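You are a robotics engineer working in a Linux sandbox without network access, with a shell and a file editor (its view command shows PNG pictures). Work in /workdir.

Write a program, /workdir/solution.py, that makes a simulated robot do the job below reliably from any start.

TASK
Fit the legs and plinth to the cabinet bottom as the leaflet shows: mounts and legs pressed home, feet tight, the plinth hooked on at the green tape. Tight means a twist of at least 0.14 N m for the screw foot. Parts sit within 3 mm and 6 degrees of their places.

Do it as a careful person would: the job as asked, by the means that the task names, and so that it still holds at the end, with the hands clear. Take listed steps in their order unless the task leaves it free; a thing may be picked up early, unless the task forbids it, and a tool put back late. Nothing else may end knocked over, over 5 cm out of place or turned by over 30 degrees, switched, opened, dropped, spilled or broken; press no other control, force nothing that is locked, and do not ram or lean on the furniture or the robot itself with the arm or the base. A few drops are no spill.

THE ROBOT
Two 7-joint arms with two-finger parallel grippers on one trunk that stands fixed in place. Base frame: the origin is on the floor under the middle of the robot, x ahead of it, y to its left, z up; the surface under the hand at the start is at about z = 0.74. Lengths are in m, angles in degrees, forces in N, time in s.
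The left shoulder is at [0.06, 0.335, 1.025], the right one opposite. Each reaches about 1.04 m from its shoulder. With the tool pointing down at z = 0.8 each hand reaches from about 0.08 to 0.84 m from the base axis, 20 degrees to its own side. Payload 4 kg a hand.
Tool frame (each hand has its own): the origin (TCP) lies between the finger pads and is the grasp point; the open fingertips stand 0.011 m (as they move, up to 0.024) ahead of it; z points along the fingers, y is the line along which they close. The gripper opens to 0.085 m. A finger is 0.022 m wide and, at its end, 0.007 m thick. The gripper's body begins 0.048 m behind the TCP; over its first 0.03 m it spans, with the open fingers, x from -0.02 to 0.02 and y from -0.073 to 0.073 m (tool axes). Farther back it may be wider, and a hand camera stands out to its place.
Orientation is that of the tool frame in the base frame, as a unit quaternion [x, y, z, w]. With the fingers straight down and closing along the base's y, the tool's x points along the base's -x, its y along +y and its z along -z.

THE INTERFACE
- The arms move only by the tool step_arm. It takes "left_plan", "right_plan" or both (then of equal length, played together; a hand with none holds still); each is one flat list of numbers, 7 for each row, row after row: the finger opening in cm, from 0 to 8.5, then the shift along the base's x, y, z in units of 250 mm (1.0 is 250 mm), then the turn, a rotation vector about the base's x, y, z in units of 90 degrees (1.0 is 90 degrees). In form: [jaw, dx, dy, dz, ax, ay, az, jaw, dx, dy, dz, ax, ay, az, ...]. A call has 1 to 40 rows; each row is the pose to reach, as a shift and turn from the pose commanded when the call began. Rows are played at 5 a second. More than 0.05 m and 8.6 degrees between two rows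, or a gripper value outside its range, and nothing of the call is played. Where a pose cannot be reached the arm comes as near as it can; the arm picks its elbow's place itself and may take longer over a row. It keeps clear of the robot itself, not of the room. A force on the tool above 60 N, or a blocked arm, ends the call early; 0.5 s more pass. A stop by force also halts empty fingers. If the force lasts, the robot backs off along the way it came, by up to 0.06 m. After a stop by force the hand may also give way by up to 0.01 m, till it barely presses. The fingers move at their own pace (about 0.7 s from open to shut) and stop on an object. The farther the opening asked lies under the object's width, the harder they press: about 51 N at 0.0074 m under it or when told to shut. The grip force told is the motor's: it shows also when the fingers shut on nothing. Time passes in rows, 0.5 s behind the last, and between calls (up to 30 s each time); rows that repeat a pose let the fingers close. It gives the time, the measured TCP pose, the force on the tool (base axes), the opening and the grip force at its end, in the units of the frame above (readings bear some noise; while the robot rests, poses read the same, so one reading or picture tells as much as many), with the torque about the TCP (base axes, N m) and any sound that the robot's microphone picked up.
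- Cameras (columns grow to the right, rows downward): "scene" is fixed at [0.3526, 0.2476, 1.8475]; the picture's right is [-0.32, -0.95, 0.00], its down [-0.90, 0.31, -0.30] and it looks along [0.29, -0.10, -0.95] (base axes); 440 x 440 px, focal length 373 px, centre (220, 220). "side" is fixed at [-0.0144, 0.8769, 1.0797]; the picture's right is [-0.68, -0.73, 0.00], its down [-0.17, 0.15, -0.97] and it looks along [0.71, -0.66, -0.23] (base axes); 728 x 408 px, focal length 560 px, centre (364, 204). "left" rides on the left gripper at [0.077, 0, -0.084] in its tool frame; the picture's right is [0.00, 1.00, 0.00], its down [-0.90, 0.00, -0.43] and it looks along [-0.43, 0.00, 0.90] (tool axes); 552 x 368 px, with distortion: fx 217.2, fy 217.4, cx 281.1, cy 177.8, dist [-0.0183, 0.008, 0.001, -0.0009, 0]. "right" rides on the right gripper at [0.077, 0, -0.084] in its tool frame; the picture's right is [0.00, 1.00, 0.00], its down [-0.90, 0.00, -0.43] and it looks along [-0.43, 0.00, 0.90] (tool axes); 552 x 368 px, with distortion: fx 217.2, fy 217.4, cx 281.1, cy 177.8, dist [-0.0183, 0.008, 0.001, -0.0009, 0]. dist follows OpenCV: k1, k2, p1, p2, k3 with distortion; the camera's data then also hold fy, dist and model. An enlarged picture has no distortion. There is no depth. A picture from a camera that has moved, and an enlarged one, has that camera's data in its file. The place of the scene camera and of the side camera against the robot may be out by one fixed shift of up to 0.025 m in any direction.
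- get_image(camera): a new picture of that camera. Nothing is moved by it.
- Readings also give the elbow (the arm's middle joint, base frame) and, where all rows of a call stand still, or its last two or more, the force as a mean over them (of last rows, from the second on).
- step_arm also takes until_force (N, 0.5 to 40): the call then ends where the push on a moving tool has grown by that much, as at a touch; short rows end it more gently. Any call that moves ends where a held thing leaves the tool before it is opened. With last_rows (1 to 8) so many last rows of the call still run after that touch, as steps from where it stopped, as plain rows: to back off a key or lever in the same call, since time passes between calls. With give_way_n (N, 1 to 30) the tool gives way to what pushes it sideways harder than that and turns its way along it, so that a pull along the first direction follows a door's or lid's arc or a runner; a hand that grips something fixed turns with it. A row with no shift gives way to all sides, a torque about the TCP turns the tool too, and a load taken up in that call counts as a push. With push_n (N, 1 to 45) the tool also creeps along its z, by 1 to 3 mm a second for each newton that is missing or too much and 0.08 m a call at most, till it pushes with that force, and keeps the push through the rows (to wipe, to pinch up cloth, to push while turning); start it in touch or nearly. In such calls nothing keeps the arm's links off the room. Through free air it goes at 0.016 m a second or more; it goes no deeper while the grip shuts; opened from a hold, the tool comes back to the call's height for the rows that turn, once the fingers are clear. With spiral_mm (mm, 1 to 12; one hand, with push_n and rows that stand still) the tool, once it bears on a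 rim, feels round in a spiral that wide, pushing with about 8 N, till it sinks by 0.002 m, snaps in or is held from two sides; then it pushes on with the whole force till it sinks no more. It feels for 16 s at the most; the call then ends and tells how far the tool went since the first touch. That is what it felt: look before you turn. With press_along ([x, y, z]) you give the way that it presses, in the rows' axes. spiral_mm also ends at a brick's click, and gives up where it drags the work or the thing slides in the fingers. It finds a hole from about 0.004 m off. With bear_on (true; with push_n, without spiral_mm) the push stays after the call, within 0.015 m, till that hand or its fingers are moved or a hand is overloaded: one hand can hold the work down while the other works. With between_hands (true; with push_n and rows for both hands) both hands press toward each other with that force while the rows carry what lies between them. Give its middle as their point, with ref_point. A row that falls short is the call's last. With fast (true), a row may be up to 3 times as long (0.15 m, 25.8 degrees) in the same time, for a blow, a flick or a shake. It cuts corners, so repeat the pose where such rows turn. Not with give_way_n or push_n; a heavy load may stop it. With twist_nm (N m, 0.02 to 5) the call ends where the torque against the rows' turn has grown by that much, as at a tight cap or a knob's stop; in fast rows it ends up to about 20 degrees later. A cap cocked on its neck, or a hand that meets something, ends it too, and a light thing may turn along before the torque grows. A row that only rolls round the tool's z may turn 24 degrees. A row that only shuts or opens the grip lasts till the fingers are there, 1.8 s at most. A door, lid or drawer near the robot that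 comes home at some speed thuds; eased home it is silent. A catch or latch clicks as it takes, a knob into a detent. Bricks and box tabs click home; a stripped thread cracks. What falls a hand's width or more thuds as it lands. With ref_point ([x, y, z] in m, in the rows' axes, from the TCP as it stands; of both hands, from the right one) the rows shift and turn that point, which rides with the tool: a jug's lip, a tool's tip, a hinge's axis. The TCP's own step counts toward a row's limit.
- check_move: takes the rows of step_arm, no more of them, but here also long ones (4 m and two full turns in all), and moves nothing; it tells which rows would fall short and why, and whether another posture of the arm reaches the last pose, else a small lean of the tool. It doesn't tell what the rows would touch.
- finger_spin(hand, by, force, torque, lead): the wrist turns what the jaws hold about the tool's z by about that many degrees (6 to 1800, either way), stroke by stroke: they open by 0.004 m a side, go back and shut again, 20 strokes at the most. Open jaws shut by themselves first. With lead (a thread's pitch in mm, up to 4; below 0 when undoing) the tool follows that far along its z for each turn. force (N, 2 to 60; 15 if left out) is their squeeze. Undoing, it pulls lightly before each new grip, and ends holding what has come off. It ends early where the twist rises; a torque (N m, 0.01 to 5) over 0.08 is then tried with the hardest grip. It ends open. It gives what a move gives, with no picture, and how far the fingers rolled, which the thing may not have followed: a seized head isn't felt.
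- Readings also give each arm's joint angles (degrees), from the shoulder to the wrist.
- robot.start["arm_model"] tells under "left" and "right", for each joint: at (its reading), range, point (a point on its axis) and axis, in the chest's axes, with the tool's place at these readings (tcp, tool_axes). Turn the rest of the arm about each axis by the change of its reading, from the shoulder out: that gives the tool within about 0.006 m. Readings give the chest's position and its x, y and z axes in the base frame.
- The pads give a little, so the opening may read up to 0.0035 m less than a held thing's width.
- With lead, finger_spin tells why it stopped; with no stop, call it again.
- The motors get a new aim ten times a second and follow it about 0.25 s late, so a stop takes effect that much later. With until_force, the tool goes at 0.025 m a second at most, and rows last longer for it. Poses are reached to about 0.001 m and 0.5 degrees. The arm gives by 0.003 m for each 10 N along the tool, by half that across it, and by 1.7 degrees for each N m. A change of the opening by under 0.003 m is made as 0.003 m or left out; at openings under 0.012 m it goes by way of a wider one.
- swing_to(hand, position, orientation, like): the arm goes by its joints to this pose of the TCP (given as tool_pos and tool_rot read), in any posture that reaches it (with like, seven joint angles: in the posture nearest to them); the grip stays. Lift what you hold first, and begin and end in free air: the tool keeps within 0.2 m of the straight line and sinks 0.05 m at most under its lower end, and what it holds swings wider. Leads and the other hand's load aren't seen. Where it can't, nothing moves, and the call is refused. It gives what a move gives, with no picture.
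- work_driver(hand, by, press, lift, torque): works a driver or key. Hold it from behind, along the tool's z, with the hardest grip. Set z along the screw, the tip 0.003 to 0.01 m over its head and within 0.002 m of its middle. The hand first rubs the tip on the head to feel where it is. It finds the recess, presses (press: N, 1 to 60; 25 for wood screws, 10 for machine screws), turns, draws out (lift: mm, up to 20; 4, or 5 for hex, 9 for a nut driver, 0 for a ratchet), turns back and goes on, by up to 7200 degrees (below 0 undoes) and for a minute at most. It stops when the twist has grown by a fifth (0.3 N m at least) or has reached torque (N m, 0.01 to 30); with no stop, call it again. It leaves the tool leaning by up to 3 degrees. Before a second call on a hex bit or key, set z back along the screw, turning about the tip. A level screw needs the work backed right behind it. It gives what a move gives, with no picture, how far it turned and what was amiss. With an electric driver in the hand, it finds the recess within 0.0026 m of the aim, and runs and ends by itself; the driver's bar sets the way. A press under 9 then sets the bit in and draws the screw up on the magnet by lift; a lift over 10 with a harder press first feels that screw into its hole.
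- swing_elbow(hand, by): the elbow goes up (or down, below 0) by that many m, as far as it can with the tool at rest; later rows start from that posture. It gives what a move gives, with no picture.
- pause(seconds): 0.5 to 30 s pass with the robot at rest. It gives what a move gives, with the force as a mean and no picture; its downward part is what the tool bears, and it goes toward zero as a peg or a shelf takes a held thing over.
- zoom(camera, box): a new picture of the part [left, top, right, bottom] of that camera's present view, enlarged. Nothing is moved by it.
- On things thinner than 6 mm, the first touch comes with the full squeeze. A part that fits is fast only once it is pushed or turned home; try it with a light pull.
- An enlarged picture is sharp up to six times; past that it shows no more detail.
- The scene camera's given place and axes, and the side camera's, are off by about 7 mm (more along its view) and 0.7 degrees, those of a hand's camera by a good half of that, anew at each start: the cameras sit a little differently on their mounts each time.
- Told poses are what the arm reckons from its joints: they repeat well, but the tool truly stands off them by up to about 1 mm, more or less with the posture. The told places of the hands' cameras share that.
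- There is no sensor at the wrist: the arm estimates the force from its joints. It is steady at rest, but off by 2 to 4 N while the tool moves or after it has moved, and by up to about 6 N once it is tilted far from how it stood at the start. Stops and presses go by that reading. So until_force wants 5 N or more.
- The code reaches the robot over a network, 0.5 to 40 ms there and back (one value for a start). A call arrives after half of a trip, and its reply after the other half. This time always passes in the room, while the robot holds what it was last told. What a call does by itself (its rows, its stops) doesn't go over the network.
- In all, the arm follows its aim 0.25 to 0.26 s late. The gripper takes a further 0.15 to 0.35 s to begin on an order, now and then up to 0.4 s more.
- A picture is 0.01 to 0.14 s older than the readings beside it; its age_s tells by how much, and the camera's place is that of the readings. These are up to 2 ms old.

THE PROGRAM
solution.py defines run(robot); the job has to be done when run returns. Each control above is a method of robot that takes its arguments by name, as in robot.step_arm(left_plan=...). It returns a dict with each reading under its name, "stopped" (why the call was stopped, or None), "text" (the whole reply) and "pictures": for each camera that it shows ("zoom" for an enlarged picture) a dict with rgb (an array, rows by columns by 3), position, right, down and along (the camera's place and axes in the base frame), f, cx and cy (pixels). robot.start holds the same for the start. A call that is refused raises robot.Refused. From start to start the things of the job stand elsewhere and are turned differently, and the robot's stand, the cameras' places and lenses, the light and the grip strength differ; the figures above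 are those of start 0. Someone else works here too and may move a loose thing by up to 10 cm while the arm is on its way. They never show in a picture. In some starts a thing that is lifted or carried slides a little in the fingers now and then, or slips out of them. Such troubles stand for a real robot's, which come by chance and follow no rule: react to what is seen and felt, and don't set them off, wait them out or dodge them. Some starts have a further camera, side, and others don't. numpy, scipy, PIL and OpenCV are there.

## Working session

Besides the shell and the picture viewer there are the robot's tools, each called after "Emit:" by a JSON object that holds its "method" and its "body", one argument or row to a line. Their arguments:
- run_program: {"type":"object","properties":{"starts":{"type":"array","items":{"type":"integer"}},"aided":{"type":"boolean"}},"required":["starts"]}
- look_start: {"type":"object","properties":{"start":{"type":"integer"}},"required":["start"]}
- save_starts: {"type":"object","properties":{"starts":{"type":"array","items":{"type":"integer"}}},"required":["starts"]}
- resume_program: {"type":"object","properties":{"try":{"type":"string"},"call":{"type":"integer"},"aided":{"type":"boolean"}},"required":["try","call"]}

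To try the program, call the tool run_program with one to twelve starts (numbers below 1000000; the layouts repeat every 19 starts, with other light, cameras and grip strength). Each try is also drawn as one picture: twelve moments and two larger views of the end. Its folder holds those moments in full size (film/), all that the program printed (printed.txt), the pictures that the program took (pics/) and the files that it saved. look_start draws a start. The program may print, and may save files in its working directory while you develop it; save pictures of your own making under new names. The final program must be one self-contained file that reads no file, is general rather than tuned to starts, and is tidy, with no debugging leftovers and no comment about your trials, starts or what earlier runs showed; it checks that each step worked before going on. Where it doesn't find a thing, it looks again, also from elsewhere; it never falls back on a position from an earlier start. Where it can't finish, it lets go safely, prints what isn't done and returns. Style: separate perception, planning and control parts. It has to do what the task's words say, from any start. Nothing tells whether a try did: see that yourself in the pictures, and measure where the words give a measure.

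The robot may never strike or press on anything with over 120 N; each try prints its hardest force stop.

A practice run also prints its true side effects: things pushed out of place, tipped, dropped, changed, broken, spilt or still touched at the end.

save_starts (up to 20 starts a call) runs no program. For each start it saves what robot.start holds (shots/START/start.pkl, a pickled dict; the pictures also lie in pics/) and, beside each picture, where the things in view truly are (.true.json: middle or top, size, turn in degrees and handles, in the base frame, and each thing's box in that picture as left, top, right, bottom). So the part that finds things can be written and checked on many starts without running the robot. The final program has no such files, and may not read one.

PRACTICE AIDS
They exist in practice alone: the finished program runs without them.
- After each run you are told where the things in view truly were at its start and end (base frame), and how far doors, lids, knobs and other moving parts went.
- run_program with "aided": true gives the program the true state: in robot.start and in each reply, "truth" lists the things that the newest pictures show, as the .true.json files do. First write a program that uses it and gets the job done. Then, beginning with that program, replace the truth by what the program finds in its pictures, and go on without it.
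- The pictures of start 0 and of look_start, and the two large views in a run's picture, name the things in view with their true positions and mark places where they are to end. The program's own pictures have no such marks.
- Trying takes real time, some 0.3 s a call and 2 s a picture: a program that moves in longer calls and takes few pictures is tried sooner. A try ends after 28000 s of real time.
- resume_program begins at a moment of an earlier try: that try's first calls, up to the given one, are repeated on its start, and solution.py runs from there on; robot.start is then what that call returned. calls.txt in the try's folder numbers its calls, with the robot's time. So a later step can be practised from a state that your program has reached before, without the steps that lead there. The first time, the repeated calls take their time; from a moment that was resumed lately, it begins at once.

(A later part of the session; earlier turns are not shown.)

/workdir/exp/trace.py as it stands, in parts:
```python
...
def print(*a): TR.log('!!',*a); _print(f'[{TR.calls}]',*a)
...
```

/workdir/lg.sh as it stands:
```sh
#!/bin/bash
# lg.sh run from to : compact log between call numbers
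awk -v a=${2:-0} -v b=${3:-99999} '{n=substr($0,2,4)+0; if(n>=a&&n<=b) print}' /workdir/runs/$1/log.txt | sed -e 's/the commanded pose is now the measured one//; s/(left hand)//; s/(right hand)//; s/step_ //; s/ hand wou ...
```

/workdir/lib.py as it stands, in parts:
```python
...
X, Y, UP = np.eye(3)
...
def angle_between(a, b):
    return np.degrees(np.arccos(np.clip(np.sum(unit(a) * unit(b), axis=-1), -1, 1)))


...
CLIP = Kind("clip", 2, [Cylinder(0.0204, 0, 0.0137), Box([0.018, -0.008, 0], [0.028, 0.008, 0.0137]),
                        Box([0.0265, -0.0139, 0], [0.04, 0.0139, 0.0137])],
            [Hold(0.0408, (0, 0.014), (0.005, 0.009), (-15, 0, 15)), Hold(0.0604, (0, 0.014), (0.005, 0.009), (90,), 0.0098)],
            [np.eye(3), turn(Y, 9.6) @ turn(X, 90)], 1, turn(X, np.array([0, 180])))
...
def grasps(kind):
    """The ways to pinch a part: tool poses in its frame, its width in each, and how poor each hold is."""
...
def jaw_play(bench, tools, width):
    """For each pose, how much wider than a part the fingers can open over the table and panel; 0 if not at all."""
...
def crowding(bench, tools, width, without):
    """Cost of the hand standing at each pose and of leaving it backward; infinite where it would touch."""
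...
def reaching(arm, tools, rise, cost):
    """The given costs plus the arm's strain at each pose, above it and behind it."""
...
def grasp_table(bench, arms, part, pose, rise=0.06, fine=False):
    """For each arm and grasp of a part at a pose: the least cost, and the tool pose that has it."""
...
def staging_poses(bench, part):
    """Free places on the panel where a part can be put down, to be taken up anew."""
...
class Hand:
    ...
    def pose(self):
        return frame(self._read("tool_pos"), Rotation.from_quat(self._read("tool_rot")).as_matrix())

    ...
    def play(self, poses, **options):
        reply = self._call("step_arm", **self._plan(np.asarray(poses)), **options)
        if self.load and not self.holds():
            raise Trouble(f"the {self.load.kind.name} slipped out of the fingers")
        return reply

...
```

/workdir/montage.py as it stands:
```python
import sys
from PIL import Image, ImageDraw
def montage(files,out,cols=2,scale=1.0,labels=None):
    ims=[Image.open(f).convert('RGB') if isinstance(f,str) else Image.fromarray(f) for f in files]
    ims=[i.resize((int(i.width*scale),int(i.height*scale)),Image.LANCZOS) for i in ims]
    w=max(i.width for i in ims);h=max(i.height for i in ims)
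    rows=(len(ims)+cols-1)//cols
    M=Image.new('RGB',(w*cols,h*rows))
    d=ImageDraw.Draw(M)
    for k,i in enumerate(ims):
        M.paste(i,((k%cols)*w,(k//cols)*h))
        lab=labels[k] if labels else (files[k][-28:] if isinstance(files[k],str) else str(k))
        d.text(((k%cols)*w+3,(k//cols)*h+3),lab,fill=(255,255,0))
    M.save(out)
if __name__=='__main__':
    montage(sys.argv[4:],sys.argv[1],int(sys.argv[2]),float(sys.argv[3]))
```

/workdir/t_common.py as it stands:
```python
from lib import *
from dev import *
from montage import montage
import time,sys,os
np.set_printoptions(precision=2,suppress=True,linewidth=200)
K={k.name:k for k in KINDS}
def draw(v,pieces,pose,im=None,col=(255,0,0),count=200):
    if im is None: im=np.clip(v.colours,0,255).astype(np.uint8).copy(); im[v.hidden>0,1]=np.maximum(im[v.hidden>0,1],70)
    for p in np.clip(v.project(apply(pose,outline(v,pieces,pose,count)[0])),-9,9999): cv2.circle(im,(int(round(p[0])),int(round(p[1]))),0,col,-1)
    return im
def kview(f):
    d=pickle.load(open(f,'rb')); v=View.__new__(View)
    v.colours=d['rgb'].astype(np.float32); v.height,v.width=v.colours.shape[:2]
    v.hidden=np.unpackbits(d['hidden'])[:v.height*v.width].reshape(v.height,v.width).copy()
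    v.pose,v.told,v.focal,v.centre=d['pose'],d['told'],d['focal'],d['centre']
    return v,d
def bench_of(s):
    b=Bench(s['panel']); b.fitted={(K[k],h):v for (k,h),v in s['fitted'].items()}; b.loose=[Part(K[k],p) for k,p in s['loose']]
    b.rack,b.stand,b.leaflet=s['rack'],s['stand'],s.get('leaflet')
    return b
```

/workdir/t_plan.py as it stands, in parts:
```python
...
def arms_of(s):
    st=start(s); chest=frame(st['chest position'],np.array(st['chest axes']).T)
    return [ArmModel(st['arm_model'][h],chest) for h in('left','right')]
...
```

```bash
cd /workdir && W=200 ./lg.sh 020_start2 436 500 | grep -v FINAL; awk '$1>=443' runs/020_start2/joints.txt | sed 's/step_arm//; s/\[[-0-9., ]*\] \[/[/' | cut -c1-260 | sed 's/  */ /g' | head -60
```

```text
[ 436 691.2] held foot shift [-0. -0.5 0.1] turn [0. 0. 0.] err [-0.9 0.1 -1.5] tilt 0.1/0 yaw 106.0/-84.0 | before err [-1. -0.3 -1.4] tilt 0.2/0 yaw 100.7/-84.0
[ 437 691.2] sight 1 True [-0. 0.6 -0. ] panel err [-0.1 -0.3 -0.8] yaw -2.63/-3.0
[ 445 701.9] sight 1 True [-0.1 0.1 -0. ] panel err [-0.2 -0.2 -0.8] yaw -2.63/-3.0
[ 457 731.4] l {'twist_nm': 0.27} [723. 114.7 903.6] F [-5.2, 2.1, -1.3] M [-0.08, -0.77, -0.09] w 0.0556 | in row 6 : the torque grew by the amount asked; | 
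[ 457 731.4] twisted 34.1 of 841 True true 34 total 273 z 0.887
[ 477 786.4] l {'twist_nm': 0.27} [722.8 115.4 899.9] F [-2.2, -0.4, -0.9] M [-0.09, -0.27, 0.03] w 0.0556 | in row 7 : the torque grew by the amount asked; | 
[ 477 786.4] twisted 45.1 of 327 True true 45 total 797 z 0.882
[ 485 804.5] l {'twist_nm': 0.27} [723. 114.8 898.3] F [-4.5, -0.4, -1.3] M [0.19, -0.53, 0.12] w 0.0553 | in row 6 : the torque grew by the amount asked; | 
[ 485 804.5] twisted 39.5 of 162 True true 39 total 955 z 0.881
[ 489 819.8] l {'twist_nm': 0.27} [725.4 118.5 896.4] F [-4.2, 0.7, -3.9] M [0.03, -0.62, 0.14] w 0.0556 | in row 35 : the torque grew by the amount asked; | 
[ 489 819.8] twisted 84.9 of 123 True true 108 total 1063 z 0.88
[ 493 826.7] l {'twist_nm': 0.27} [724.3 112.1 897.4] F [-3.1, 0.8, -1.7] M [-0.07, -0.48, -0.29] w 0.056 | in row 2 : the torque grew by the amount asked; | 
[ 493 826.7] twisted 1.5 of 38 True true 2 total 1065 z 0.88
[ 498 837.0] END
444 701.9 l 13 [0.913, 0.351, 0.194, -0.074] [31.3, 50.5, 3.0, 46.7, 21.1, 75.8, -75.6] 0.0731 [-1.2, 0.2, -0.4] [-0.02, -0.09, -0.06] left joints allow a turn about the tool's z of: [260.0, -110.0]
446 702.8 l 1 [0.913, 0.351, 0.194, -0.075] [30.6, 51.2, 3.1, 48.7, 21.1, 73.0, -75.9] 0.0728 [-3.9, 2.1, 0.3] [-0.13, -0.42, -0.36] left joints allow a turn about the tool's z of: [260.0, -110.0]
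447 705.3 l 10 [0.913, 0.351, 0.194, -0.075] [29.0, 54.4, 3.6, 50.7, 21.1, 67.5, -76.2] 0.0728 [-3.5, 2.0, -0.7] [-0.07, -0.52, -0.26] left joints allow a turn about the tool's z of: [260.0, -120.0]
448 707.1 l 1 [0.913, 0.352, 0.194, -0.075] [29.1, 54.3, 3.6, 50.8, 21.2, 67.5, -76.3] 0.0553 [-2.7, 1.3, -0.7] [0.0, -0.27, -0.13] left joints allow a turn about the tool's z of: [260.0, -120.0]
449 712.0 l 16 [0.762, -0.613, 0.161, 0.133] [-8.5, 62.7, -50.9, 49.2, 24.2, 68.1, 55.0] 0.0553 [-3.3, -0.9, -0.6] [0.11, -0.29, 0.26] left joints allow a turn about the tool's z of: [130.0, -260.0]
450 713.1 l 1 [0.761, -0.614, 0.165, 0.13] [-8.9, 62.5, -50.9, 50.3, 24.3, 67.0, 54.9] 0.0724 [-1.1, -0.1, -2.3] [-0.1, -0.22, 0.11] left joints allow a turn about the tool's z of: [130.0, -260.0]
451 717.0 l 16 [0.914, 0.349, 0.193, -0.071] [29.2, 54.2, 4.0, 51.0, 20.4, 67.0, -75.6] 0.0724 [-2.9, 1.0, -0.9] [-0.05, -0.39, -0.06] left joints allow a turn about the tool's z of: [260.0, -120.0]
452 718.8 l 1 [0.914, 0.349, 0.193, -0.071] [29.2, 54.1, 4.1, 51.3, 20.4, 66.9, -75.7] 0.0556 [-3.9, 1.7, -1.7] [0.15, -0.38, -0.12] left joints allow a turn about the tool's z of: [260.0, -120.0]
453 722.5 l 16 [0.762, -0.613, 0.161, 0.133] [-8.5, 62.6, -50.7, 49.5, 23.9, 67.9, 54.8] 0.0556 [-1.4, -1.1, 0.2] [0.19, -0.27, 0.37] left joints allow a turn about the tool's z of: [130.0, -260.0]
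454 723.8 l 1 [0.761, -0.613, 0.163, 0.132] [-8.6, 62.5, -50.6, 50.0, 24.0, 67.3, 54.9] 0.0728 [-1.5, -1.5, 0.1] [0.41, -0.37, 0.06] left joints allow a turn about the tool's z of: [130.0, -260.0]
455 727.7 l 16 [0.913, 0.35, 0.194, -0.076] [28.8, 54.5, 2.8, 50.6, 21.8, 67.7, -76.4] 0.0728 [-3.6, 0.4, -3.3] [0.06, -0.45, -0.23] left joints allow a turn about the tool's z of: [260.0, -120.0]
456 729.3 l 1 [0.913, 0.351, 0.194, -0.075] [28.8, 54.4, 2.8, 50.8, 21.8, 67.6, -76.5] 0.0556 [-3.9, 1.0, -3.6] [-0.01, -0.53, -0.25] left joints allow a turn about the tool's z of: [260.0, -120.0]
457 731.4 l 16 [0.976, 0.068, 0.206, -0.014] [19.1, 46.2, -8.1, 68.8, 24.9, 47.0, -45.8] 0.0556 [-5.2, 2.1, -1.3] [-0.08, -0.77, -0.09] left joints allow a turn about the tool's z of: [240.0, -180.0] stopped in row 6 (left hand): the torque grew by the amount
458 732.5 l 1 [0.976, 0.068, 0.206, -0.014] [19.1, 46.2, -8.1, 68.8, 24.9, 47.0, -45.9] 0.0728 [-4.8, 2.0, -1.5] [-0.06, -0.81, -0.11] left joints allow a turn about the tool's z of: [240.0, -180.0]
459 734.0 l 5 [0.913, 0.35, 0.194, -0.074] [29.4, 54.4, 4.4, 51.1, 20.5, 67.0, -75.8] 0.0728 [-3.2, 0.1, -0.8] [0.09, -0.4, -0.17] left joints allow a turn about the tool's z of: [260.0, -120.0]
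460 736.0 l 1 [0.913, 0.35, 0.194, -0.074] [29.4, 54.3, 4.4, 51.2, 20.5, 67.0, -75.9] 0.0556 [-3.3, 1.1, -1.0] [0.05, -0.41, -0.14] left joints allow a turn about the tool's z of: [260.0, -120.0]
461 740.1 l 16 [0.761, -0.614, 0.162, 0.133] [-8.6, 62.7, -50.3, 49.6, 23.5, 67.6, 55.4] 0.0556 [-3.0, -1.3, -2.9] [0.06, -0.56, 0.32] left joints allow a turn about the tool's z of: [130.0, -260.0]
462 741.4 l 1 [0.761, -0.614, 0.162, 0.134] [-8.5, 62.7, -50.3, 49.4, 23.5, 67.8, 55.5] 0.0728 [-2.3, -1.0, -2.9] [0.06, -0.58, 0.3] left joints allow a turn about the tool's z of: [130.0, -260.0]
463 745.3 l 16 [0.913, 0.35, 0.193, -0.078] [29.2, 54.7, 3.6, 50.4, 21.1, 67.8, -76.2] 0.0728 [-4.3, 0.2, -1.2] [0.08, -0.53, -0.37] left joints allow a turn about the tool's z of: [260.0, -120.0]
464 747.1 l 1 [0.913, 0.351, 0.193, -0.077] [29.2, 54.7, 3.7, 50.5, 21.2, 67.8, -76.2] 0.056 [-5.2, 0.0, 0.5] [0.16, -0.52, -0.27] left joints allow a turn about the tool's z of: [260.0, -120.0]
465 752.8 l 16 [0.761, -0.614, 0.163, 0.13] [-8.8, 62.6, -51.0, 50.2, 24.6, 67.2, 54.7] 0.056 [-2.7, 0.4, 0.0] [-0.28, -0.42, 0.31] left joints allow a turn about the tool's z of: [130.0, -260.0]
466 753.9 l 1 [0.761, -0.614, 0.164, 0.13] [-8.8, 62.8, -51.0, 50.2, 24.7, 67.1, 54.8] 0.0728 [-3.3, 0.3, -3.9] [-0.09, -0.54, 0.4] left joints allow a turn about the tool's z of: [130.0, -260.0]
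467 757.6 l 16 [0.913, 0.352, 0.193, -0.072] [29.3, 54.4, 4.3, 51.3, 20.2, 66.7, -76.0] 0.0728 [-2.9, 2.3, -2.8] [-0.21, -0.41, -0.49] left joints allow a turn about the tool's z of: [260.0, -120.0]
468 759.4 l 1 [0.913, 0.352, 0.193, -0.071] [29.3, 54.2, 4.3, 51.5, 20.2, 66.6, -76.0] 0.0553 [-3.2, 2.3, -0.2] [-0.05, -0.43, -0.19] left joints allow a turn about the tool's z of: [260.0, -120.0]
469 765.1 l 16 [0.761, -0.615, 0.159, 0.133] [-8.3, 62.9, -50.4, 49.0, 23.8, 68.3, 55.5] 0.0553 [-4.6, 0.3, 2.2] [0.17, -0.24, 0.34] left joints allow a turn about the tool's z of: [130.0, -260.0]
470 766.7 l 1 [0.761, -0.615, 0.159, 0.134] [-8.3, 62.9, -50.3, 49.0, 23.8, 68.3, 55.4] 0.0724 [-2.5, -1.7, -2.2] [0.12, -0.51, 0.29] left joints allow a turn about the tool's z of: [130.0, -260.0]
471 770.4 l 16 [0.914, 0.35, 0.191, -0.078] [29.8, 55.1, 5.5, 50.3, 19.3, 67.5, -75.2] 0.0724 [-1.8, 1.4, -0.8] [-0.15, -0.24, -0.19] left joints allow a turn about the tool's z of: [260.0, -120.0]
472 772.2 l 1 [0.914, 0.35, 0.191, -0.079] [29.8, 55.2, 5.5, 50.0, 19.3, 67.8, -75.2] 0.0556 [-5.9, 2.3, 2.1] [-0.13, -0.29, -0.12] left joints allow a turn about the tool's z of: [260.0, -120.0]
473 777.1 l 16 [0.761, -0.615, 0.162, 0.129] [-8.5, 62.7, -50.0, 50.2, 23.8, 66.8, 55.3] 0.0556 [-3.4, 2.4, -1.4] [-0.07, -0.33, 0.31] left joints allow a turn about the tool's z of: [130.0, -260.0]
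474 778.2 l 1 [0.76, -0.615, 0.163, 0.129] [-8.4, 62.6, -49.9, 50.2, 23.8, 66.7, 55.3] 0.0728 [-1.7, 0.2, -2.4] [-0.09, -0.31, 0.2] left joints allow a turn about the tool's z of: [130.0, -260.0]
475 781.9 l 16 [0.912, 0.354, 0.196, -0.072] [30.1, 54.3, 6.0, 52.2, 19.2, 65.7, -76.0] 0.0728 [-1.6, 0.2, -2.5] [0.04, -0.31, -0.05] left joints allow a turn about the tool's z of: [270.0, -120.0]
476 783.2 l 1 [0.912, 0.353, 0.196, -0.072] [30.1, 54.3, 6.0, 52.0, 19.1, 66.0, -76.0] 0.0556 [-0.2, 0.3, -1.7] [0.19, -0.11, -0.12] left joints allow a turn about the tool's z of: [270.0, -120.0]
477 786.4 l 16 [0.978, -0.024, 0.209, 0.007] [15.4, 45.2, -10.9, 72.0, 22.7, 42.1, -32.9] 0.0556 [-2.2, -0.4, -0.9] [-0.09, -0.27, 0.03] left joints allow a turn about the tool's z of: [230.0, -190.0] stopped in row 7 (left hand): the torque grew by the amoun
478 787.7 l 1 [0.978, -0.024, 0.208, 0.007] [15.4, 45.2, -10.9, 72.0, 22.7, 42.1, -32.9] 0.0728 [-1.5, -0.3, -1.3] [0.01, -0.24, 0.05] left joints allow a turn about the tool's z of: [230.0, -190.0]
479 789.5 l 6 [0.913, 0.35, 0.195, -0.075] [30.7, 54.5, 7.6, 51.8, 17.8, 65.9, -74.9] 0.0728 [-3.0, -0.3, -2.4] [0.24, -0.39, -0.17] left joints allow a turn about the tool's z of: [270.0, -120.0]
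480 790.8 l 1 [0.913, 0.35, 0.195, -0.075] [30.7, 54.5, 7.6, 51.7, 17.8, 66.1, -74.9] 0.0556 [-2.2, -0.6, -1.8] [0.3, -0.27, -0.09] left joints allow a turn about the tool's z of: [270.0, -120.0]
481 795.4 l 16 [0.761, -0.614, 0.163, 0.132] [-8.4, 62.3, -48.7, 50.3, 22.2, 66.5, 56.0] 0.0556 [-3.0, 0.5, -0.8] [-0.07, -0.37, 0.35] left joints allow a turn about the tool's z of: [130.0, -260.0]
482 796.7 l 1 [0.761, -0.614, 0.163, 0.132] [-8.3, 62.4, -48.7, 50.4, 22.2, 66.4, 55.9] 0.0731 [-4.1, 1.2, -2.9] [-0.31, -0.72, 0.36] left joints allow a turn about the tool's z of: [130.0, -260.0]
483 800.4 l 16 [0.913, 0.352, 0.193, -0.073] [30.5, 54.6, 7.4, 51.6, 17.6, 66.1, -74.9] 0.0731 [-1.3, 1.6, -2.6] [-0.01, -0.2, -0.14] left joints allow a turn about the tool's z of: [260.0, -120.0]
484 802.2 l 1 [0.913, 0.352, 0.193, -0.073] [30.5, 54.5, 7.3, 51.6, 17.6, 66.1, -74.9] 0.0553 [-1.7, 2.1, -2.7] [-0.11, -0.32, -0.19] left joints allow a turn about the tool's z of: [260.0, -120.0]
485 804.5 l 16 [0.978, 0.023, 0.207, -0.003] [18.7, 45.7, -6.7, 70.8, 21.3, 43.6, -38.0] 0.0553 [-4.5, -0.4, -1.3] [0.19, -0.53, 0.12] left joints allow a turn about the tool's z of: [240.0, -180.0] stopped in row 6 (left hand): the torque grew by the amount 
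486 805.6 l 1 [0.978, 0.023, 0.207, -0.003] [18.7, 45.7, -6.7, 70.8, 21.3, 43.6, -38.0] 0.0724 [-3.8, -0.7, -1.4] [0.22, -0.52, 0.14] left joints allow a turn about the tool's z of: [240.0, -180.0]
487 807.5 l 6 [0.913, 0.351, 0.194, -0.075] [31.1, 54.9, 8.8, 51.3, 16.5, 66.1, -74.3] 0.0724 [-1.7, 0.2, -1.4] [0.0, -0.32, -0.06] left joints allow a turn about the tool's z of: [270.0, -120.0]
488 809.3 l 1 [0.913, 0.351, 0.193, -0.076] [31.2, 54.8, 8.8, 51.5, 16.6, 66.1, -74.4] 0.0556 [-3.0, -0.7, -1.4] [0.03, -0.44, -0.15] left joints allow a turn about the tool's z of: [270.0, -120.0]
489 819.8 l 40 [0.911, -0.357, 0.193, 0.076] [-3.8, 51.1, -34.3, 68.4, 21.1, 45.3, 16.3] 0.0556 [-4.2, 0.7, -3.9] [0.03, -0.62, 0.14] left joints allow a turn about the tool's z of: [180.0, -230.0] stopped in row 35 (left hand): the torque grew by the amount 
490 821.1 l 1 [0.91, -0.358, 0.193, 0.077] [-3.8, 51.1, -34.3, 68.5, 21.1, 45.3, 16.3] 0.0728 [-2.8, -0.8, -3.0] [0.07, -0.64, 0.18] left joints allow a turn about the tool's z of: [180.0, -230.0]
491 824.0 l 12 [0.912, 0.355, 0.193, -0.074] [31.4, 54.8, 9.5, 51.4, 15.8, 66.0, -74.5] 0.0728 [-3.1, 1.4, -0.7] [-0.11, -0.47, -0.27] left joints allow a turn about the tool's z of: [270.0, -120.0]
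492 825.8 l 1 [0.912, 0.354, 0.194, -0.073] [31.4, 54.7, 9.5, 51.7, 15.9, 65.7, -74.5] 0.056 [-0.2, -1.0, -0.1] [0.09, -0.27, -0.25] left joints allow a turn about the tool's z of: [270.0, -120.0]
493 826.7 l 23 [0.917, 0.342, 0.194, -0.072] [31.2, 54.4, 9.1, 52.3, 16.0, 65.0, -73.0] 0.056 [-3.1, 0.8, -1.7] [-0.07, -0.48, -0.29] left joints allow a turn about the tool's z of: [260.0, -130.0] stopped in row 2 (left hand): the torque grew by the amount a
494 827.8 l 1 [0.915, 0.346, 0.194, -0.073] [31.2, 54.6, 9.2, 51.8, 15.9, 65.5, -73.4] 0.0728 [-3.1, 1.1, -2.2] [0.12, -0.48, -0.25] left joints allow a turn about the tool's z of: [260.0, -130.0]
495 829.5 l 6 [0.915, 0.346, 0.194, -0.073] [33.6, 50.3, 9.4, 48.6, 15.7, 73.3, -72.9] 0.0728 [-3.0, -0.6, -0.4] [0.12, -0.24, 0.01] left joints allow a turn about the tool's z of: [260.0, -120.0]
497 832.6 l 13 [0.936, 0.351, -0.002, 0.001] [21.0, 23.4, 1.7, 70.5, -0.8, 86.2, -60.5] 0.0728 [-4.2, 0.7, -0.4] [-0.15, -0.61, 0.11] left joints allow a turn about the tool's z of: [280.0, -160.0]
498 837.0 swing_to l 0 [0.906, 0.423, 0.001, 0.002] [-59.5, 11.9, 3.0, 86.6, -0.8, 81.5, 12.5] 0.0728 [-4.1, 0.0, -1.5] [0.0, -0.61, -0.12] 
```

```bash
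cd /workdir && for s in 1 12; do echo "### $s"; grep "survey\|===" runs/018_start$s/log.txt | cut -c1-80 | awk '/===/{t=$0; next} {print t, $0}' | sed 's/  */ /g'; done; W=200 ./lg.sh 018_start12 500 620 | grep "twist\|===" | head -30
```

```text
### 1
 [ 7 14.7] survey panel err [-8.6 -0.1 0. ] yaw -3.68/-4.0 loose p c c f m m
[ 53 79.5] === mount 1 attempt 0 [ 58 79.5] survey panel err [-0.6 0.4 0.5] yaw -3.81/-4.0 loose p c c f m f
[ 79 133.3] === mount 3 attempt 0 [ 87 140.2] survey panel err [ 0.1 -0.1 0.5] yaw -3.79/-4.0 loose p c c f m f
[ 107 172.7] === mount 0 attempt 0 [ 115 182.8] survey panel err [-0.5 0. 0.5] yaw -3.86/-4.0 loose p c c f m f
[ 136 219.9] === mount 2 attempt 0 [ 144 227.2] survey panel err [-0.5 0. 0.5] yaw -3.86/-4.0 loose p c c f m f
[ 164 263.3] === leg 1 attempt 0 [ 172 271.2] survey panel err [-0.5 0. 0.5] yaw -3.87/-4.0 loose p c c f f f
[ 199 316.4] === leg 3 attempt 0 [ 207 325.9] survey panel err [-0.7 0.2 0.5] yaw -3.92/-4.0 loose p c c f f f
[ 250 396.1] === leg 0 attempt 0 [ 258 406.2] survey panel err [0. 0.4 0.5] yaw -3.82/-4.0 loose p c c f f f f 
[ 311 498.2] === leg 2 attempt 0 [ 319 504.9] survey panel err [-0.1 0.2 0.5] yaw 18.94/19.0 loose p c c f f f
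[ 346 545.9] === clip 1 attempt 0 [ 354 551.7] survey panel err [-0.1 0.3 0.5] yaw 18.92/19.0 loose p c c f f f
[ 378 591.5] === clip 0 attempt 0 [ 386 597.3] survey panel err [-0.1 0.3 0.5] yaw 18.92/19.0 loose p c f f f f
[ 411 644.6] === foot 1 attempt 0 [ 419 650.8] survey panel err [-0.1 0.3 0.5] yaw 18.92/19.0 loose p f f f f m
[ 488 811.9] === foot 3 attempt 0 [ 496 818.1] survey panel err [-0.2 0.2 0.5] yaw 18.88/19.0 loose p f f f mis
[ 578 986.9] === foot 0 attempt 0 [ 586 992.7] survey panel err [-0.4 0.4 0.5] yaw 18.82/19.0 loose p f f missi
[ 663 1152.8] === foot 2 attempt 0 [ 671 1158.6] survey panel err [-0.6 0.4 0.5] yaw 18.79/19.0 loose p f missing
[ 747 1323.9] === plinth 0 attempt 0 [ 755 1329.9] survey panel err [0.1 0.2 0.5] yaw 18.75/19.0 loose p missing [0, 
### 12
 [ 7 14.2] survey panel err [10.2 14.8 0. ] yaw -1.31/-2.0 loose p c c f f m
[ 54 82.4] === mount 1 attempt 0 [ 59 82.4] survey panel err [ 1.6 -0.3 0.5] yaw -1.76/-2.0 loose p c c f f m
[ 93 157.2] === mount 3 attempt 0 [ 101 164.1] survey panel err [ 1.6 -0.3 0.5] yaw -1.78/-2.0 loose p c c f f f
[ 121 200.0] === mount 0 attempt 0 [ 129 209.6] survey panel err [ 1.6 -0.3 0.5] yaw -1.78/-2.0 loose p c c f f f
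[ 151 250.4] === mount 2 attempt 0 [ 159 258.7] survey panel err [ 1.6 -0.3 0.5] yaw -1.76/-2.0 loose p c c f f f
[ 179 296.2] === leg 1 attempt 0 [ 187 303.4] survey panel err [ 0.7 -0.3 0.5] yaw -1.77/-2.0 loose p c c f f f
[ 240 384.5] === leg 1 attempt 2 [ 248 390.4] survey panel err [ 0.7 -0.3 0.5] yaw -1.77/-2.0 loose p c c f f f
[ 275 435.2] === leg 3 attempt 0 [ 283 445.9] survey panel err [ 0.7 -0.1 0.5] yaw -1.75/-2.0 loose p c c f f f
[ 312 494.3] === leg 0 attempt 0 [ 320 503.9] survey panel err [ 1.1 -0.5 0.5] yaw -2.39/-2.0 loose p c c f f f
[ 368 588.0] === leg 2 attempt 0 [ 376 597.0] survey panel err [ 1.3 -0.6 0.5] yaw -2.31/-2.0 loose p c c f f f
[ 396 633.0] === leg 2 attempt 1 [ 404 639.3] survey panel err [ 1.3 -0.6 0.5] yaw -2.31/-2.0 loose p c c f f f
[ 432 682.4] === clip 1 attempt 0 [ 440 689.7] survey panel err [ 1.3 -0.2 0.5] yaw -2.39/-2.0 loose p c c f f f
[ 467 739.4] === clip 0 attempt 0 [ 475 747.0] survey panel err [ 1.3 -0.2 0.5] yaw -2.39/-2.0 loose p c f f f f
[ 498 784.4] === foot 1 attempt 0 [ 506 791.1] survey panel err [ 1.3 -0.2 0.5] yaw -2.39/-2.0 loose p f f f f m
[ 574 945.8] === foot 3 attempt 0 [ 582 953.6] survey panel err [ 1.1 -0.1 0.5] yaw 22.36/22.0 loose p f f f mis
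[ 655 1115.3] === foot 0 attempt 0 [ 663 1123.0] survey panel err [ 1.2 -0.1 0.5] yaw 22.34/22.0 loose p f f missi
[ 730 1273.6] === foot 2 attempt 0 [ 738 1279.0] survey panel err [ 1.6 -0.2 0.5] yaw 22.43/23.0 loose p f missing
[ 814 1443.9] === plinth 0 attempt 0 [ 822 1451.8] survey panel err [ 0.8 -0.9 0.5] yaw 22.10/22.0 loose p missing [
[ 540 860.9] l {'twist_nm': 0.27} [728.3 5.3 903.4] F [-1.4, 0.8, 0.1] M [0.14, 0.14, -0.01] w 0.0547 | in row 13 : the torque grew by the amount asked; | 
[ 540 860.9] twisted 82.4 of 840 True true 82 total 323 z 0.886
[ 568 938.0] l {'twist_nm': 0.27} [726.4 -2.4 898.7] F [0.0, -1.8, 1.1] M [0.19, -0.14, -0.16] w 0.0557 | in row 3 : the torque grew by the amount asked; | 
[ 568 938.0] twisted 6.2 of 40 True true 6 total 1074 z 0.88
[ 572 942.9] l {'twist_nm': 0.27} [726.1 -3. 897.2] F [0.5, -1.1, 0.3] M [0.42, -0.23, -0.01] w 0.0553 | in row 3 : the torque grew by the amount asked; | 
[ 572 942.9] twisted 3.3 of 34 True true 4 total 1078 z 0.88
[ 574 945.8] === foot 3 attempt 0
[ 617 1023.5] l {'twist_nm': 0.27} [613.4 286.6 904.5] F [0.6, -1.7, 1.0] M [0.42, 0.0, 0.15] w 0.0557 | in row 16 : the torque grew by the amount asked; | 
[ 617 1023.5] twisted 116.1 of 839 True true 116 total 356 z 0.886
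```

View /workdir/runs/020_start2/film.png

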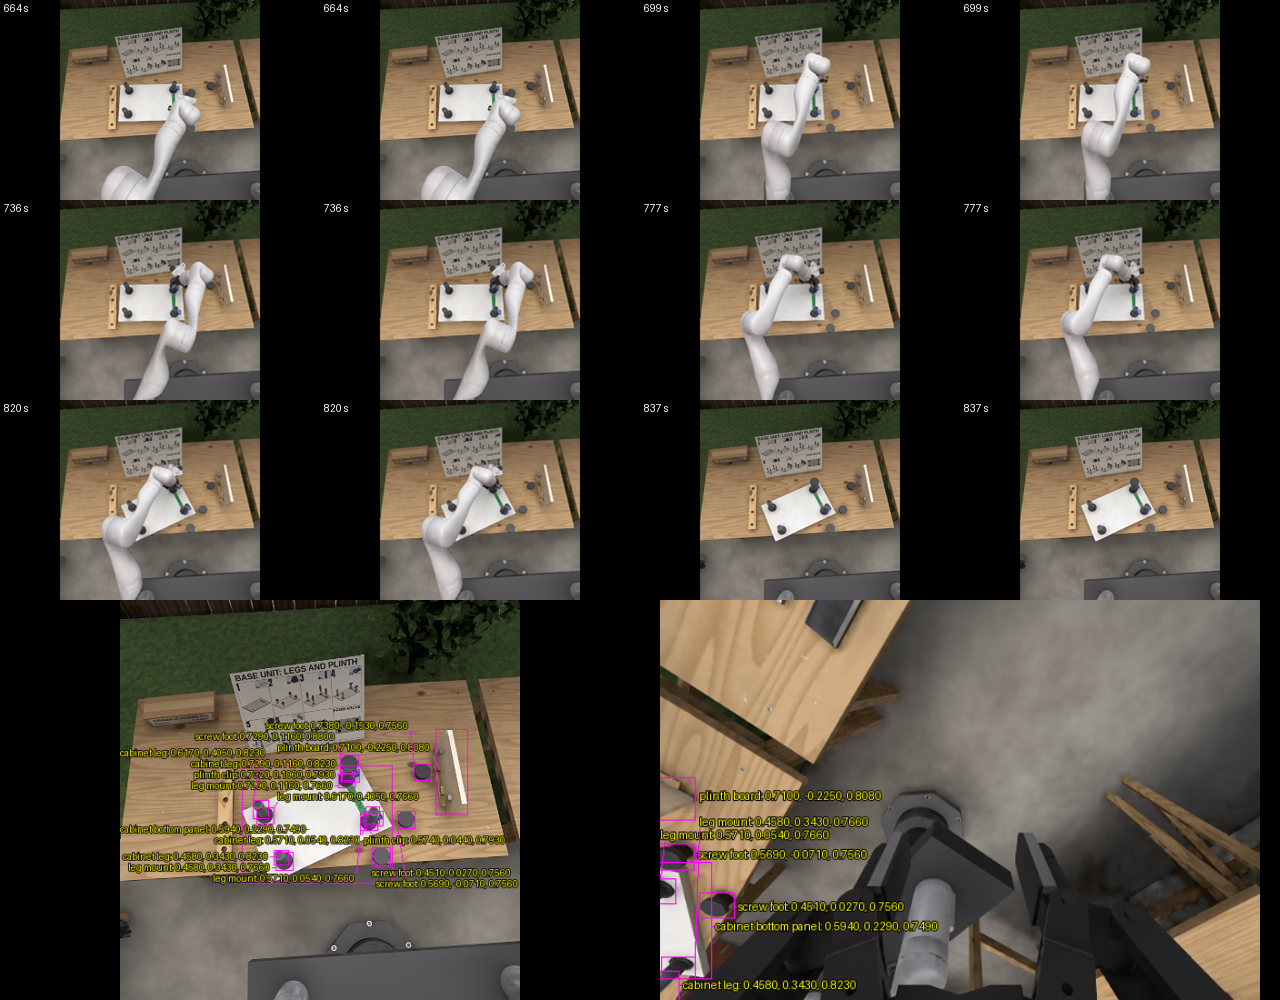

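```bash
cd /workdir && W=230 ./lg.sh 018_start1 250 320; sed -n 292,312p runs/018_start1/calls.txt | tr '\n' '|'; echo; sed -n 536,572p runs/018_start12/calls.txt | tr '\n' '|'
```

```text
[ 250 396.1] === leg 0 attempt 0
[ 258 406.2] survey panel err [0. 0.4 0.5] yaw -3.82/-4.0 loose p c c f f f f l l missing [0, 0, 0, 0, 0] leaflet True rack True
[ 262 414.6] refind leg sup 1.12 moved [ 0.3 0.5 -0.6] err [-0. -0.3 -0.1] tilt 90.0/90 yaw 94.6/95.0
[ 263 414.6] seam 15.1 err [-0. -0.3 -0.1] tilt 90.0/90 yaw 94.6/95.0
[ 264 414.6] seam 0.6 err [-0. -0.3 -0.1] tilt 90.0/90 yaw -85.4/95.0
[ 264 414.6] plan leg [519. 803.7 755.9] L cost 3.1 lean 0 w 0.032 final False cpu 4.1
[ 268 424.0] refind leg sup 1.19 moved [-0.3 -0.1 -0.6] err [-0.4 -0.5 -0.7] tilt 90.0/90 yaw 94.5/95.0
[ 276 436.2] held leg shift [-0.1 -0.7 0.3] turn [0. 0. 0.2] err [-0.4 -0.9 -0.4] tilt 90.2/90 yaw 179.8/-110.0 | before err [-0.3 -1.6 -0.1] tilt 90.2/90 yaw -180.0/-110.0
[ 280 442.6] plan leg [670. 368.2 774.5] L cost 1.0 lean 45 w 0.032 final True cpu 0.6
[ 284 446.4] refind leg sup 1.12 moved [-19.3 5.1 -1.1] err [-0.3 -0.7 -0.6] tilt 90.0/90 yaw -174.9/-85.0
[ 288 450.9] refind leg sup 1.11 moved [ 0.3 0.5 -0.4] err [ 0. -0.2 -1. ] tilt 90.0/90 yaw -174.9/-85.0
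[ 289 450.9] seam 16.7 err [ 0. -0.2 -1. ] tilt 90.0/90 yaw -174.9/-85.0
[ 290 450.9] seam 1.1 err [ 0. -0.2 -1. ] tilt 90.0/90 yaw 5.1/-85.0
[ 290 450.9] plan leg [651. 373.8 773. ] L cost 1.2 lean 45 w 0.032 final True cpu 0.6
[ 294 456.4] refind leg sup 1.19 moved [ 0.1 -0. -0.3] err [ 0.1 -0.2 -1.2] tilt 90.0/90 yaw -174.8/-85.0
[ 302 467.9] held leg None | before err [-1.9 -0.7 0.1] tilt 0.3/0 yaw 73.4/23.0
[ 303 467.9] sight 0 True [-19. -6.5 0. ] panel err [ 65. -25.1 0.5] yaw -3.82/19.0
[ 305 471.1] l {'until_force': 7} [557.6 161. 854. ] F [-1.3, -0.7, -1.3] M [0.05, -0.04, 0.39] w 0.0313 | in row 5 : the force on the tool changed by as much as was asked; the commanded pose now lies on the row's line | 
[ 306 489.4] l {'push_n': 10, 'spiral_mm': 3} [559.3 160.7 834.9] F [-2.8, 3.2, 6.6] M [0.19, 0.18, 0.24] w 0.0313 | | the left tool went since the first touch: [0.0009, -0.0007, 0.0] 
[ 307 492.4] l {'push_n': 45} [559.3 161.5 833.5] F [-11.7, 10.9, 44.9] M [0.03, 0.65, 0.31] w 0.0313 | | heard: snap 
[ 311 498.2] === leg 2 attempt 0
[ 319 504.9] survey panel err [-0.1 0.2 0.5] yaw 18.94/19.0 loose p c c f f f l f missing [0, 0, 0, 0, 0] leaflet True rack True
292 453.3 s check_move|293 456.4 s step_arm|294 456.4 s zoom|295 457.4 s step_arm|296 459.9 s step_arm|297 461.0 s step_arm|298 462.3 s step_arm|299 462.5 s check_move|300 466.2 s step_arm|301 467.9 s step_arm|302 467.9 s zoom|303 468.1 s zoom|304 469.5 s step_arm|305 471.1 s step_arm|306 489.4 s step_arm|307 492.4 s step_arm|308 493.3 s step_arm|309 495.2 s step_arm|310 497.1 s step_arm|311 498.2 s step_arm|312 498.3 s check_move|
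536 849.1 s step_arm|537 850.4 s step_arm|538 854.2 s step_arm|539 856.8 s step_arm|540 860.9 s step_arm|541 863.0 s step_arm|542 865.7 s step_arm|543 867.7 s step_arm|544 871.8 s step_arm|545 873.1 s step_arm|546 876.9 s step_arm|547 878.7 s step_arm|548 882.8 s step_arm|549 884.0 s step_arm|550 887.9 s step_arm|551 889.7 s step_arm|552 894.7 s step_arm|553 895.8 s step_arm|554 899.6 s step_arm|555 901.5 s step_arm|556 905.2 s step_arm|557 906.5 s step_arm|558 910.4 s step_arm|559 912.3 s step_arm|560 916.0 s step_arm|561 918.0 s step_arm|562 922.0 s step_arm|563 923.8 s step_arm|564 929.9 s step_arm|565 931.0 s step_arm|566 934.9 s step_arm|567 936.6 s step_arm|568 938.0 s step_arm|569 939.2 s step_arm|570 939.9 s step_arm|571 941.8 s step_arm|572 942.9 s step_arm|
```

```bash
cd /workdir && r=runs/018_start1; python3 montage.py view/a.jpg 3 1.0 $r/v0258_survey.jpg $r/v0276_held.jpg $r/v0284_refind.jpg $r/v0294_refind.jpg $r/v0302_held.jpg $r/v0319_survey.jpg; python3 - <<'EOF'
import pickle,glob
for f in sorted(glob.glob('runs/018_start1/k0*.pkl')):
    n=int(f.split('/k')[1][:4])
    if 255<n<325:
        d=pickle.load(open(f,'rb')); print(f,[(t['centre'],t['yaw']) for t in d['truth'] if 'panel' in t['name']], d['told'][:3,3].round(3))
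EOF
sed -n 274,292p runs/018_start1/calls.txt | tr '\n' '|'
```

```text
runs/018_start1/k0258_survey.pkl [([0.666, 0.308, 0.749], -94.0)] [0.374 0.348 1.896]
runs/018_start1/k0262_refind.pkl [([0.666, 0.308, 0.749], -94.0)] [0.525 0.8   0.956]
runs/018_start1/k0268_refind.pkl [([0.666, 0.308, 0.749], -94.0)] [0.526 0.727 0.922]
runs/018_start1/k0276_held.pkl [([0.666, 0.308, 0.749], -94.0)] [0.747 0.367 0.912]
runs/018_start1/k0284_refind.pkl [([0.582, 0.327, 0.749], -71.0)] [0.607 0.367 0.946]
runs/018_start1/k0288_refind.pkl [([0.582, 0.327, 0.749], -71.0)] [0.652 0.367 0.973]
runs/018_start1/k0294_refind.pkl [([0.582, 0.327, 0.749], -71.0)] [0.586 0.368 0.948]
runs/018_start1/k0302_held.pkl [([0.582, 0.327, 0.749], -71.0)] [0.641 0.263 0.892]
runs/018_start1/k0303_sight.pkl [([0.582, 0.327, 0.749], -71.0)] [0.641 0.263 0.892]
runs/018_start1/k0324_refind.pkl [([0.583, 0.327, 0.749], -71.0)] [0.746 0.702 0.957]
274 434.6 s step_arm|275 436.2 s step_arm|276 436.2 s zoom|277 437.4 s step_arm|278 439.8 s step_arm|279 440.9 s step_arm|280 442.6 s step_arm|281 443.9 s step_arm|282 444.0 s check_move|283 446.4 s step_arm|284 446.5 s zoom|285 447.8 s step_arm|286 447.8 s check_move|287 450.9 s step_arm|288 451.0 s zoom|289 451.2 s zoom|290 451.3 s zoom|291 453.2 s step_arm|292 453.3 s check_move|
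```

View /workdir/view/a.jpg

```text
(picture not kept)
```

```bash
cd /workdir && python3 - <<'EOF'
import pickle,glob,numpy as np
for run in sorted(glob.glob('runs/018_*'))+sorted(glob.glob('runs/015_*')):
    last=None; out=[]
    for f in sorted(glob.glob(run+'/k0*.pkl')+glob.glob(run+'/k1*.pkl')):
        d=pickle.load(open(f,'rb'))
        T=[t for t in d.get('truth',[]) if 'panel' in t['name']]
        if not T: continue
        c=np.array(T[0]['centre'][:2]+[T[0]['yaw']/1000])*1e3; n=f.split('/k')[1][:-4]
        if last is not None and (abs(c-last[0])>[4.5,4.5,1.5]).any(): out.append(f'{last[1]}->{n} {(c-last[0]).round()}')
        last=(c,n)
    print(run,out)
EOF
```

```text
runs/018_start0 []
runs/018_start1 ['0276_held->0284_refind [-84.  19.  23.]']
runs/018_start10 []
runs/018_start11 ['0071_sight->0091_refind [0. 5. 1.]']
runs/018_start12 ['0305_sight->0320_survey [-3.  6.  0.]', '0528_sight->0588_refind [-59. -49.  24.]']
runs/018_start14 []
runs/018_start15 []
runs/018_start2 ['0445_sight->0509_refind [8. 4. 2.]']
runs/018_start4 []
runs/018_start7 []
runs/018_start8 []
runs/018_start9 ['0590_sight->0661_sight [-11.   4.  -3.]']
runs/015_start1 []
runs/015_start13 []
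runs/015_start15 []
runs/015_start16 []
runs/015_start17 []
runs/015_start18 ['0212_sight->0233_refind [-15.  -7.  -4.]']
runs/015_start2 ['0726_sight->0789_survey [-4.  3. -2.]']
runs/015_start3 []
runs/015_start5 []
runs/015_start6 []
runs/015_start7 []
runs/015_start9 []
```

```bash
cd /workdir && python3 - <<'EOF'
import pickle,glob,numpy as np
for run in sorted(glob.glob('runs/018_*'))+sorted(glob.glob('runs/015_*')):
    first=None; out=[]; seen=set()
    for f in sorted(glob.glob(run+'/k0*.pkl')+glob.glob(run+'/k1*.pkl')):
        d=pickle.load(open(f,'rb')); T=d.get('truth')
        if not T: continue
        if first is None: first=T; continue
        P=[t for t in first if 'panel' in t['name']][0]
        for t in T:
            c=np.array(t['centre'])
            if 'panel' in t['name'] or t['foot_top_z'][0]>0.7475: continue
            if abs(t['foot_top_z'][0]-0.746)<0.0005 and 'mount' in t['name']: continue
            dist=min([np.linalg.norm(c-u['centre']) for u in first if u['name']==t['name']] or [9])
            key=(t['name'],tuple((c*100).round()))
            if dist>0.008 and key not in seen: seen.add(key); out.append(f"{f.split('/k')[1][:-4]} {t['name'].split()[1]} {c} d={dist*1e3:.0f} tilt {t['tilt']}")
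    print(run,out)
EOF
```

```text
runs/018_start0 []
runs/018_start1 []
runs/018_start10 ['0255_sight leg [0.524 0.46  0.756] d=55 tilt 90', '0255_sight leg [0.619 0.52  0.756] d=13 tilt 90', '0821_refind foot [ 0.836 -0.215  0.765] d=13 tilt 71']
runs/018_start11 []
runs/018_start12 ['0219_sight leg [0.86  0.475 0.756] d=89 tilt 90', '0409_refind leg [0.622 0.55  0.756] d=86 tilt 90']
runs/018_start14 ['0142_sight mount [0.659 0.142 0.779] d=256 tilt 28', '0147_sight mount [0.663 0.128 0.779] d=271 tilt 28', '0153_sight mount [0.669 0.106 0.779] d=294 tilt 28', '0154_seated mount [0.669 0.105 0.779] d=295 tilt 28', '0170_refind mount [0.691 0.024 0.779] d=378 tilt 28', '0185_refind mount [ 0.703 -0.017  0.778] d=421 tilt 28', '0305_sight leg [0.587 0.475 0.756] d=8 tilt 90', '0387_survey leg [0.6   0.472 0.756] d=21 tilt 90']
runs/018_start15 []
runs/018_start2 []
runs/018_start4 ['0243_refind leg [0.84  0.598 0.756] d=76 tilt 90']
runs/018_start7 []
runs/018_start8 []
runs/018_start9 ['0319_refind leg [0.838 0.68  0.756] d=83 tilt 90']
runs/015_start1 []
runs/015_start13 []
runs/015_start15 []
runs/015_start16 ['0210_refind leg [0.494 0.511 0.756] d=53 tilt 90']
runs/015_start17 []
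runs/015_start18 []
runs/015_start2 ['0563_survey clip [ 0.634 -0.012  0.747] d=77 tilt 0']
runs/015_start3 ['0106_survey mount [0.733 0.496 0.761] d=11 tilt 28', '0176_held mount [0.735 0.499 0.761] d=15 tilt 28', '0253_refind leg [0.508 0.632 0.756] d=25 tilt 90']
runs/015_start5 []
runs/015_start6 []
runs/015_start7 []
runs/015_start9 []
```

```bash
cd /workdir && ls runs/018_start14/state05* runs/018_start8/state04*; cat > t_dbg.py <<'EOF'
from t_plan import *
for s,f in ((14,'runs/018_start14/state0540.pkl'),(8,'runs/018_start8/state0475.pkl')):
    st=pickle.load(open(f,'rb')); b=bench_of(st); arms=arms_of(s)
    p=[p for p in b.loose if p.kind is CLIP][0]; print(p.pose)
    own,w,poor=grasps(CLIP); tools=(p.pose@CLIP.symmetries@own[:,None]); 
    for width in np.unique(w):
        T=tools[w==width].reshape(-1,4,4); c=crowding(b,T,width,p); lean=angle_between(T[:,:3,2],-UP)
        print(width,len(T),'lean ok',(lean<76).sum(),'play',(jaw_play(b,T,width)[lean<76]>0).sum(),'free',np.isfinite(c).sum(),'reach',[np.isfinite(reaching(a,T,0.06,c)).sum() for a in arms],[np.isfinite(reaching(a,T,0.06,np.where(lean<76,0,np.inf))).sum() for a in arms])
    S=staging_poses(b,p); print(len(S))
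    start=grasp_table(b,arms,p,p.pose,fine=True)[0]
    print('start',np.isfinite(start).sum(axis=1),'both',[np.isfinite(start+grasp_table(b,arms,p,x)[0]).sum() for x in S])
EOF
python3 t_dbg.py; python3 montage.py view/a.jpg 2 1.0 runs/018_start14/v0540_survey.jpg runs/018_start8/v0475_survey.jpg
```

```text
runs/018_start14/state0527.pkl
runs/018_start14/state0535.pkl
runs/018_start14/state0540.pkl
runs/018_start14/state0545.pkl
runs/018_start14/state0550.pkl
runs/018_start14/state0555.pkl
runs/018_start8/state0435.pkl
runs/018_start8/state0462.pkl
runs/018_start8/state0470.pkl
runs/018_start8/state0475.pkl
runs/018_start8/state0480.pkl
[[-0.52  0.85  0.    0.91]
 [-0.85 -0.52 -0.   -0.21]
 [-0.   -0.    1.    0.74]
 [ 0.    0.    0.    1.  ]]
0.0408 1024 lean ok 480 play 54 free 22 reach [np.int64(0), np.int64(0)] [np.int64(0), np.int64(54)]
0.0604 384 lean ok 176 play 21 free 14 reach [np.int64(0), np.int64(0)] [np.int64(12), np.int64(48)]
24
start [0 0] both [np.int64(0), np.int64(0), np.int64(0), np.int64(0), np.int64(0), np.int64(0), np.int64(0), np.int64(0), np.int64(0), np.int64(0), np.int64(0), np.int64(0), np.int64(0), np.int64(0), np.int64(0), np.int64(0), np.int64(0), np.int64(0), np.int64(0), np.int64(0), np.int64(0), np.int64(0), np.int64(0), np.int64(0)]
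[[-0.9  -0.15  0.4   0.59]
 [ 0.4   0.07  0.91  0.16]
 [-0.17  0.99  0.    0.78]
 [ 0.    0.    0.    1.  ]]
0.0408 1024 lean ok 112 play 0 free 0 reach [np.int64(0), np.int64(0)] [np.int64(0), np.int64(16)]
0.0604 384 lean ok 176 play 84 free 56 reach [np.int64(56), np.int64(24)] [np.int64(176), np.int64(96)]
24
start [56 24] both [np.int64(0), np.int64(0), np.int64(0), np.int64(0), np.int64(0), np.int64(0), np.int64(0), np.int64(0), np.int64(0), np.int64(0), np.int64(0), np.int64(0), np.int64(0), np.int64(0), np.int64(0), np.int64(0), np.int64(0), np.int64(0), np.int64(0), np.int64(0), np.int64(0), np.int64(0), np.int64(0), np.int64(0)]
```

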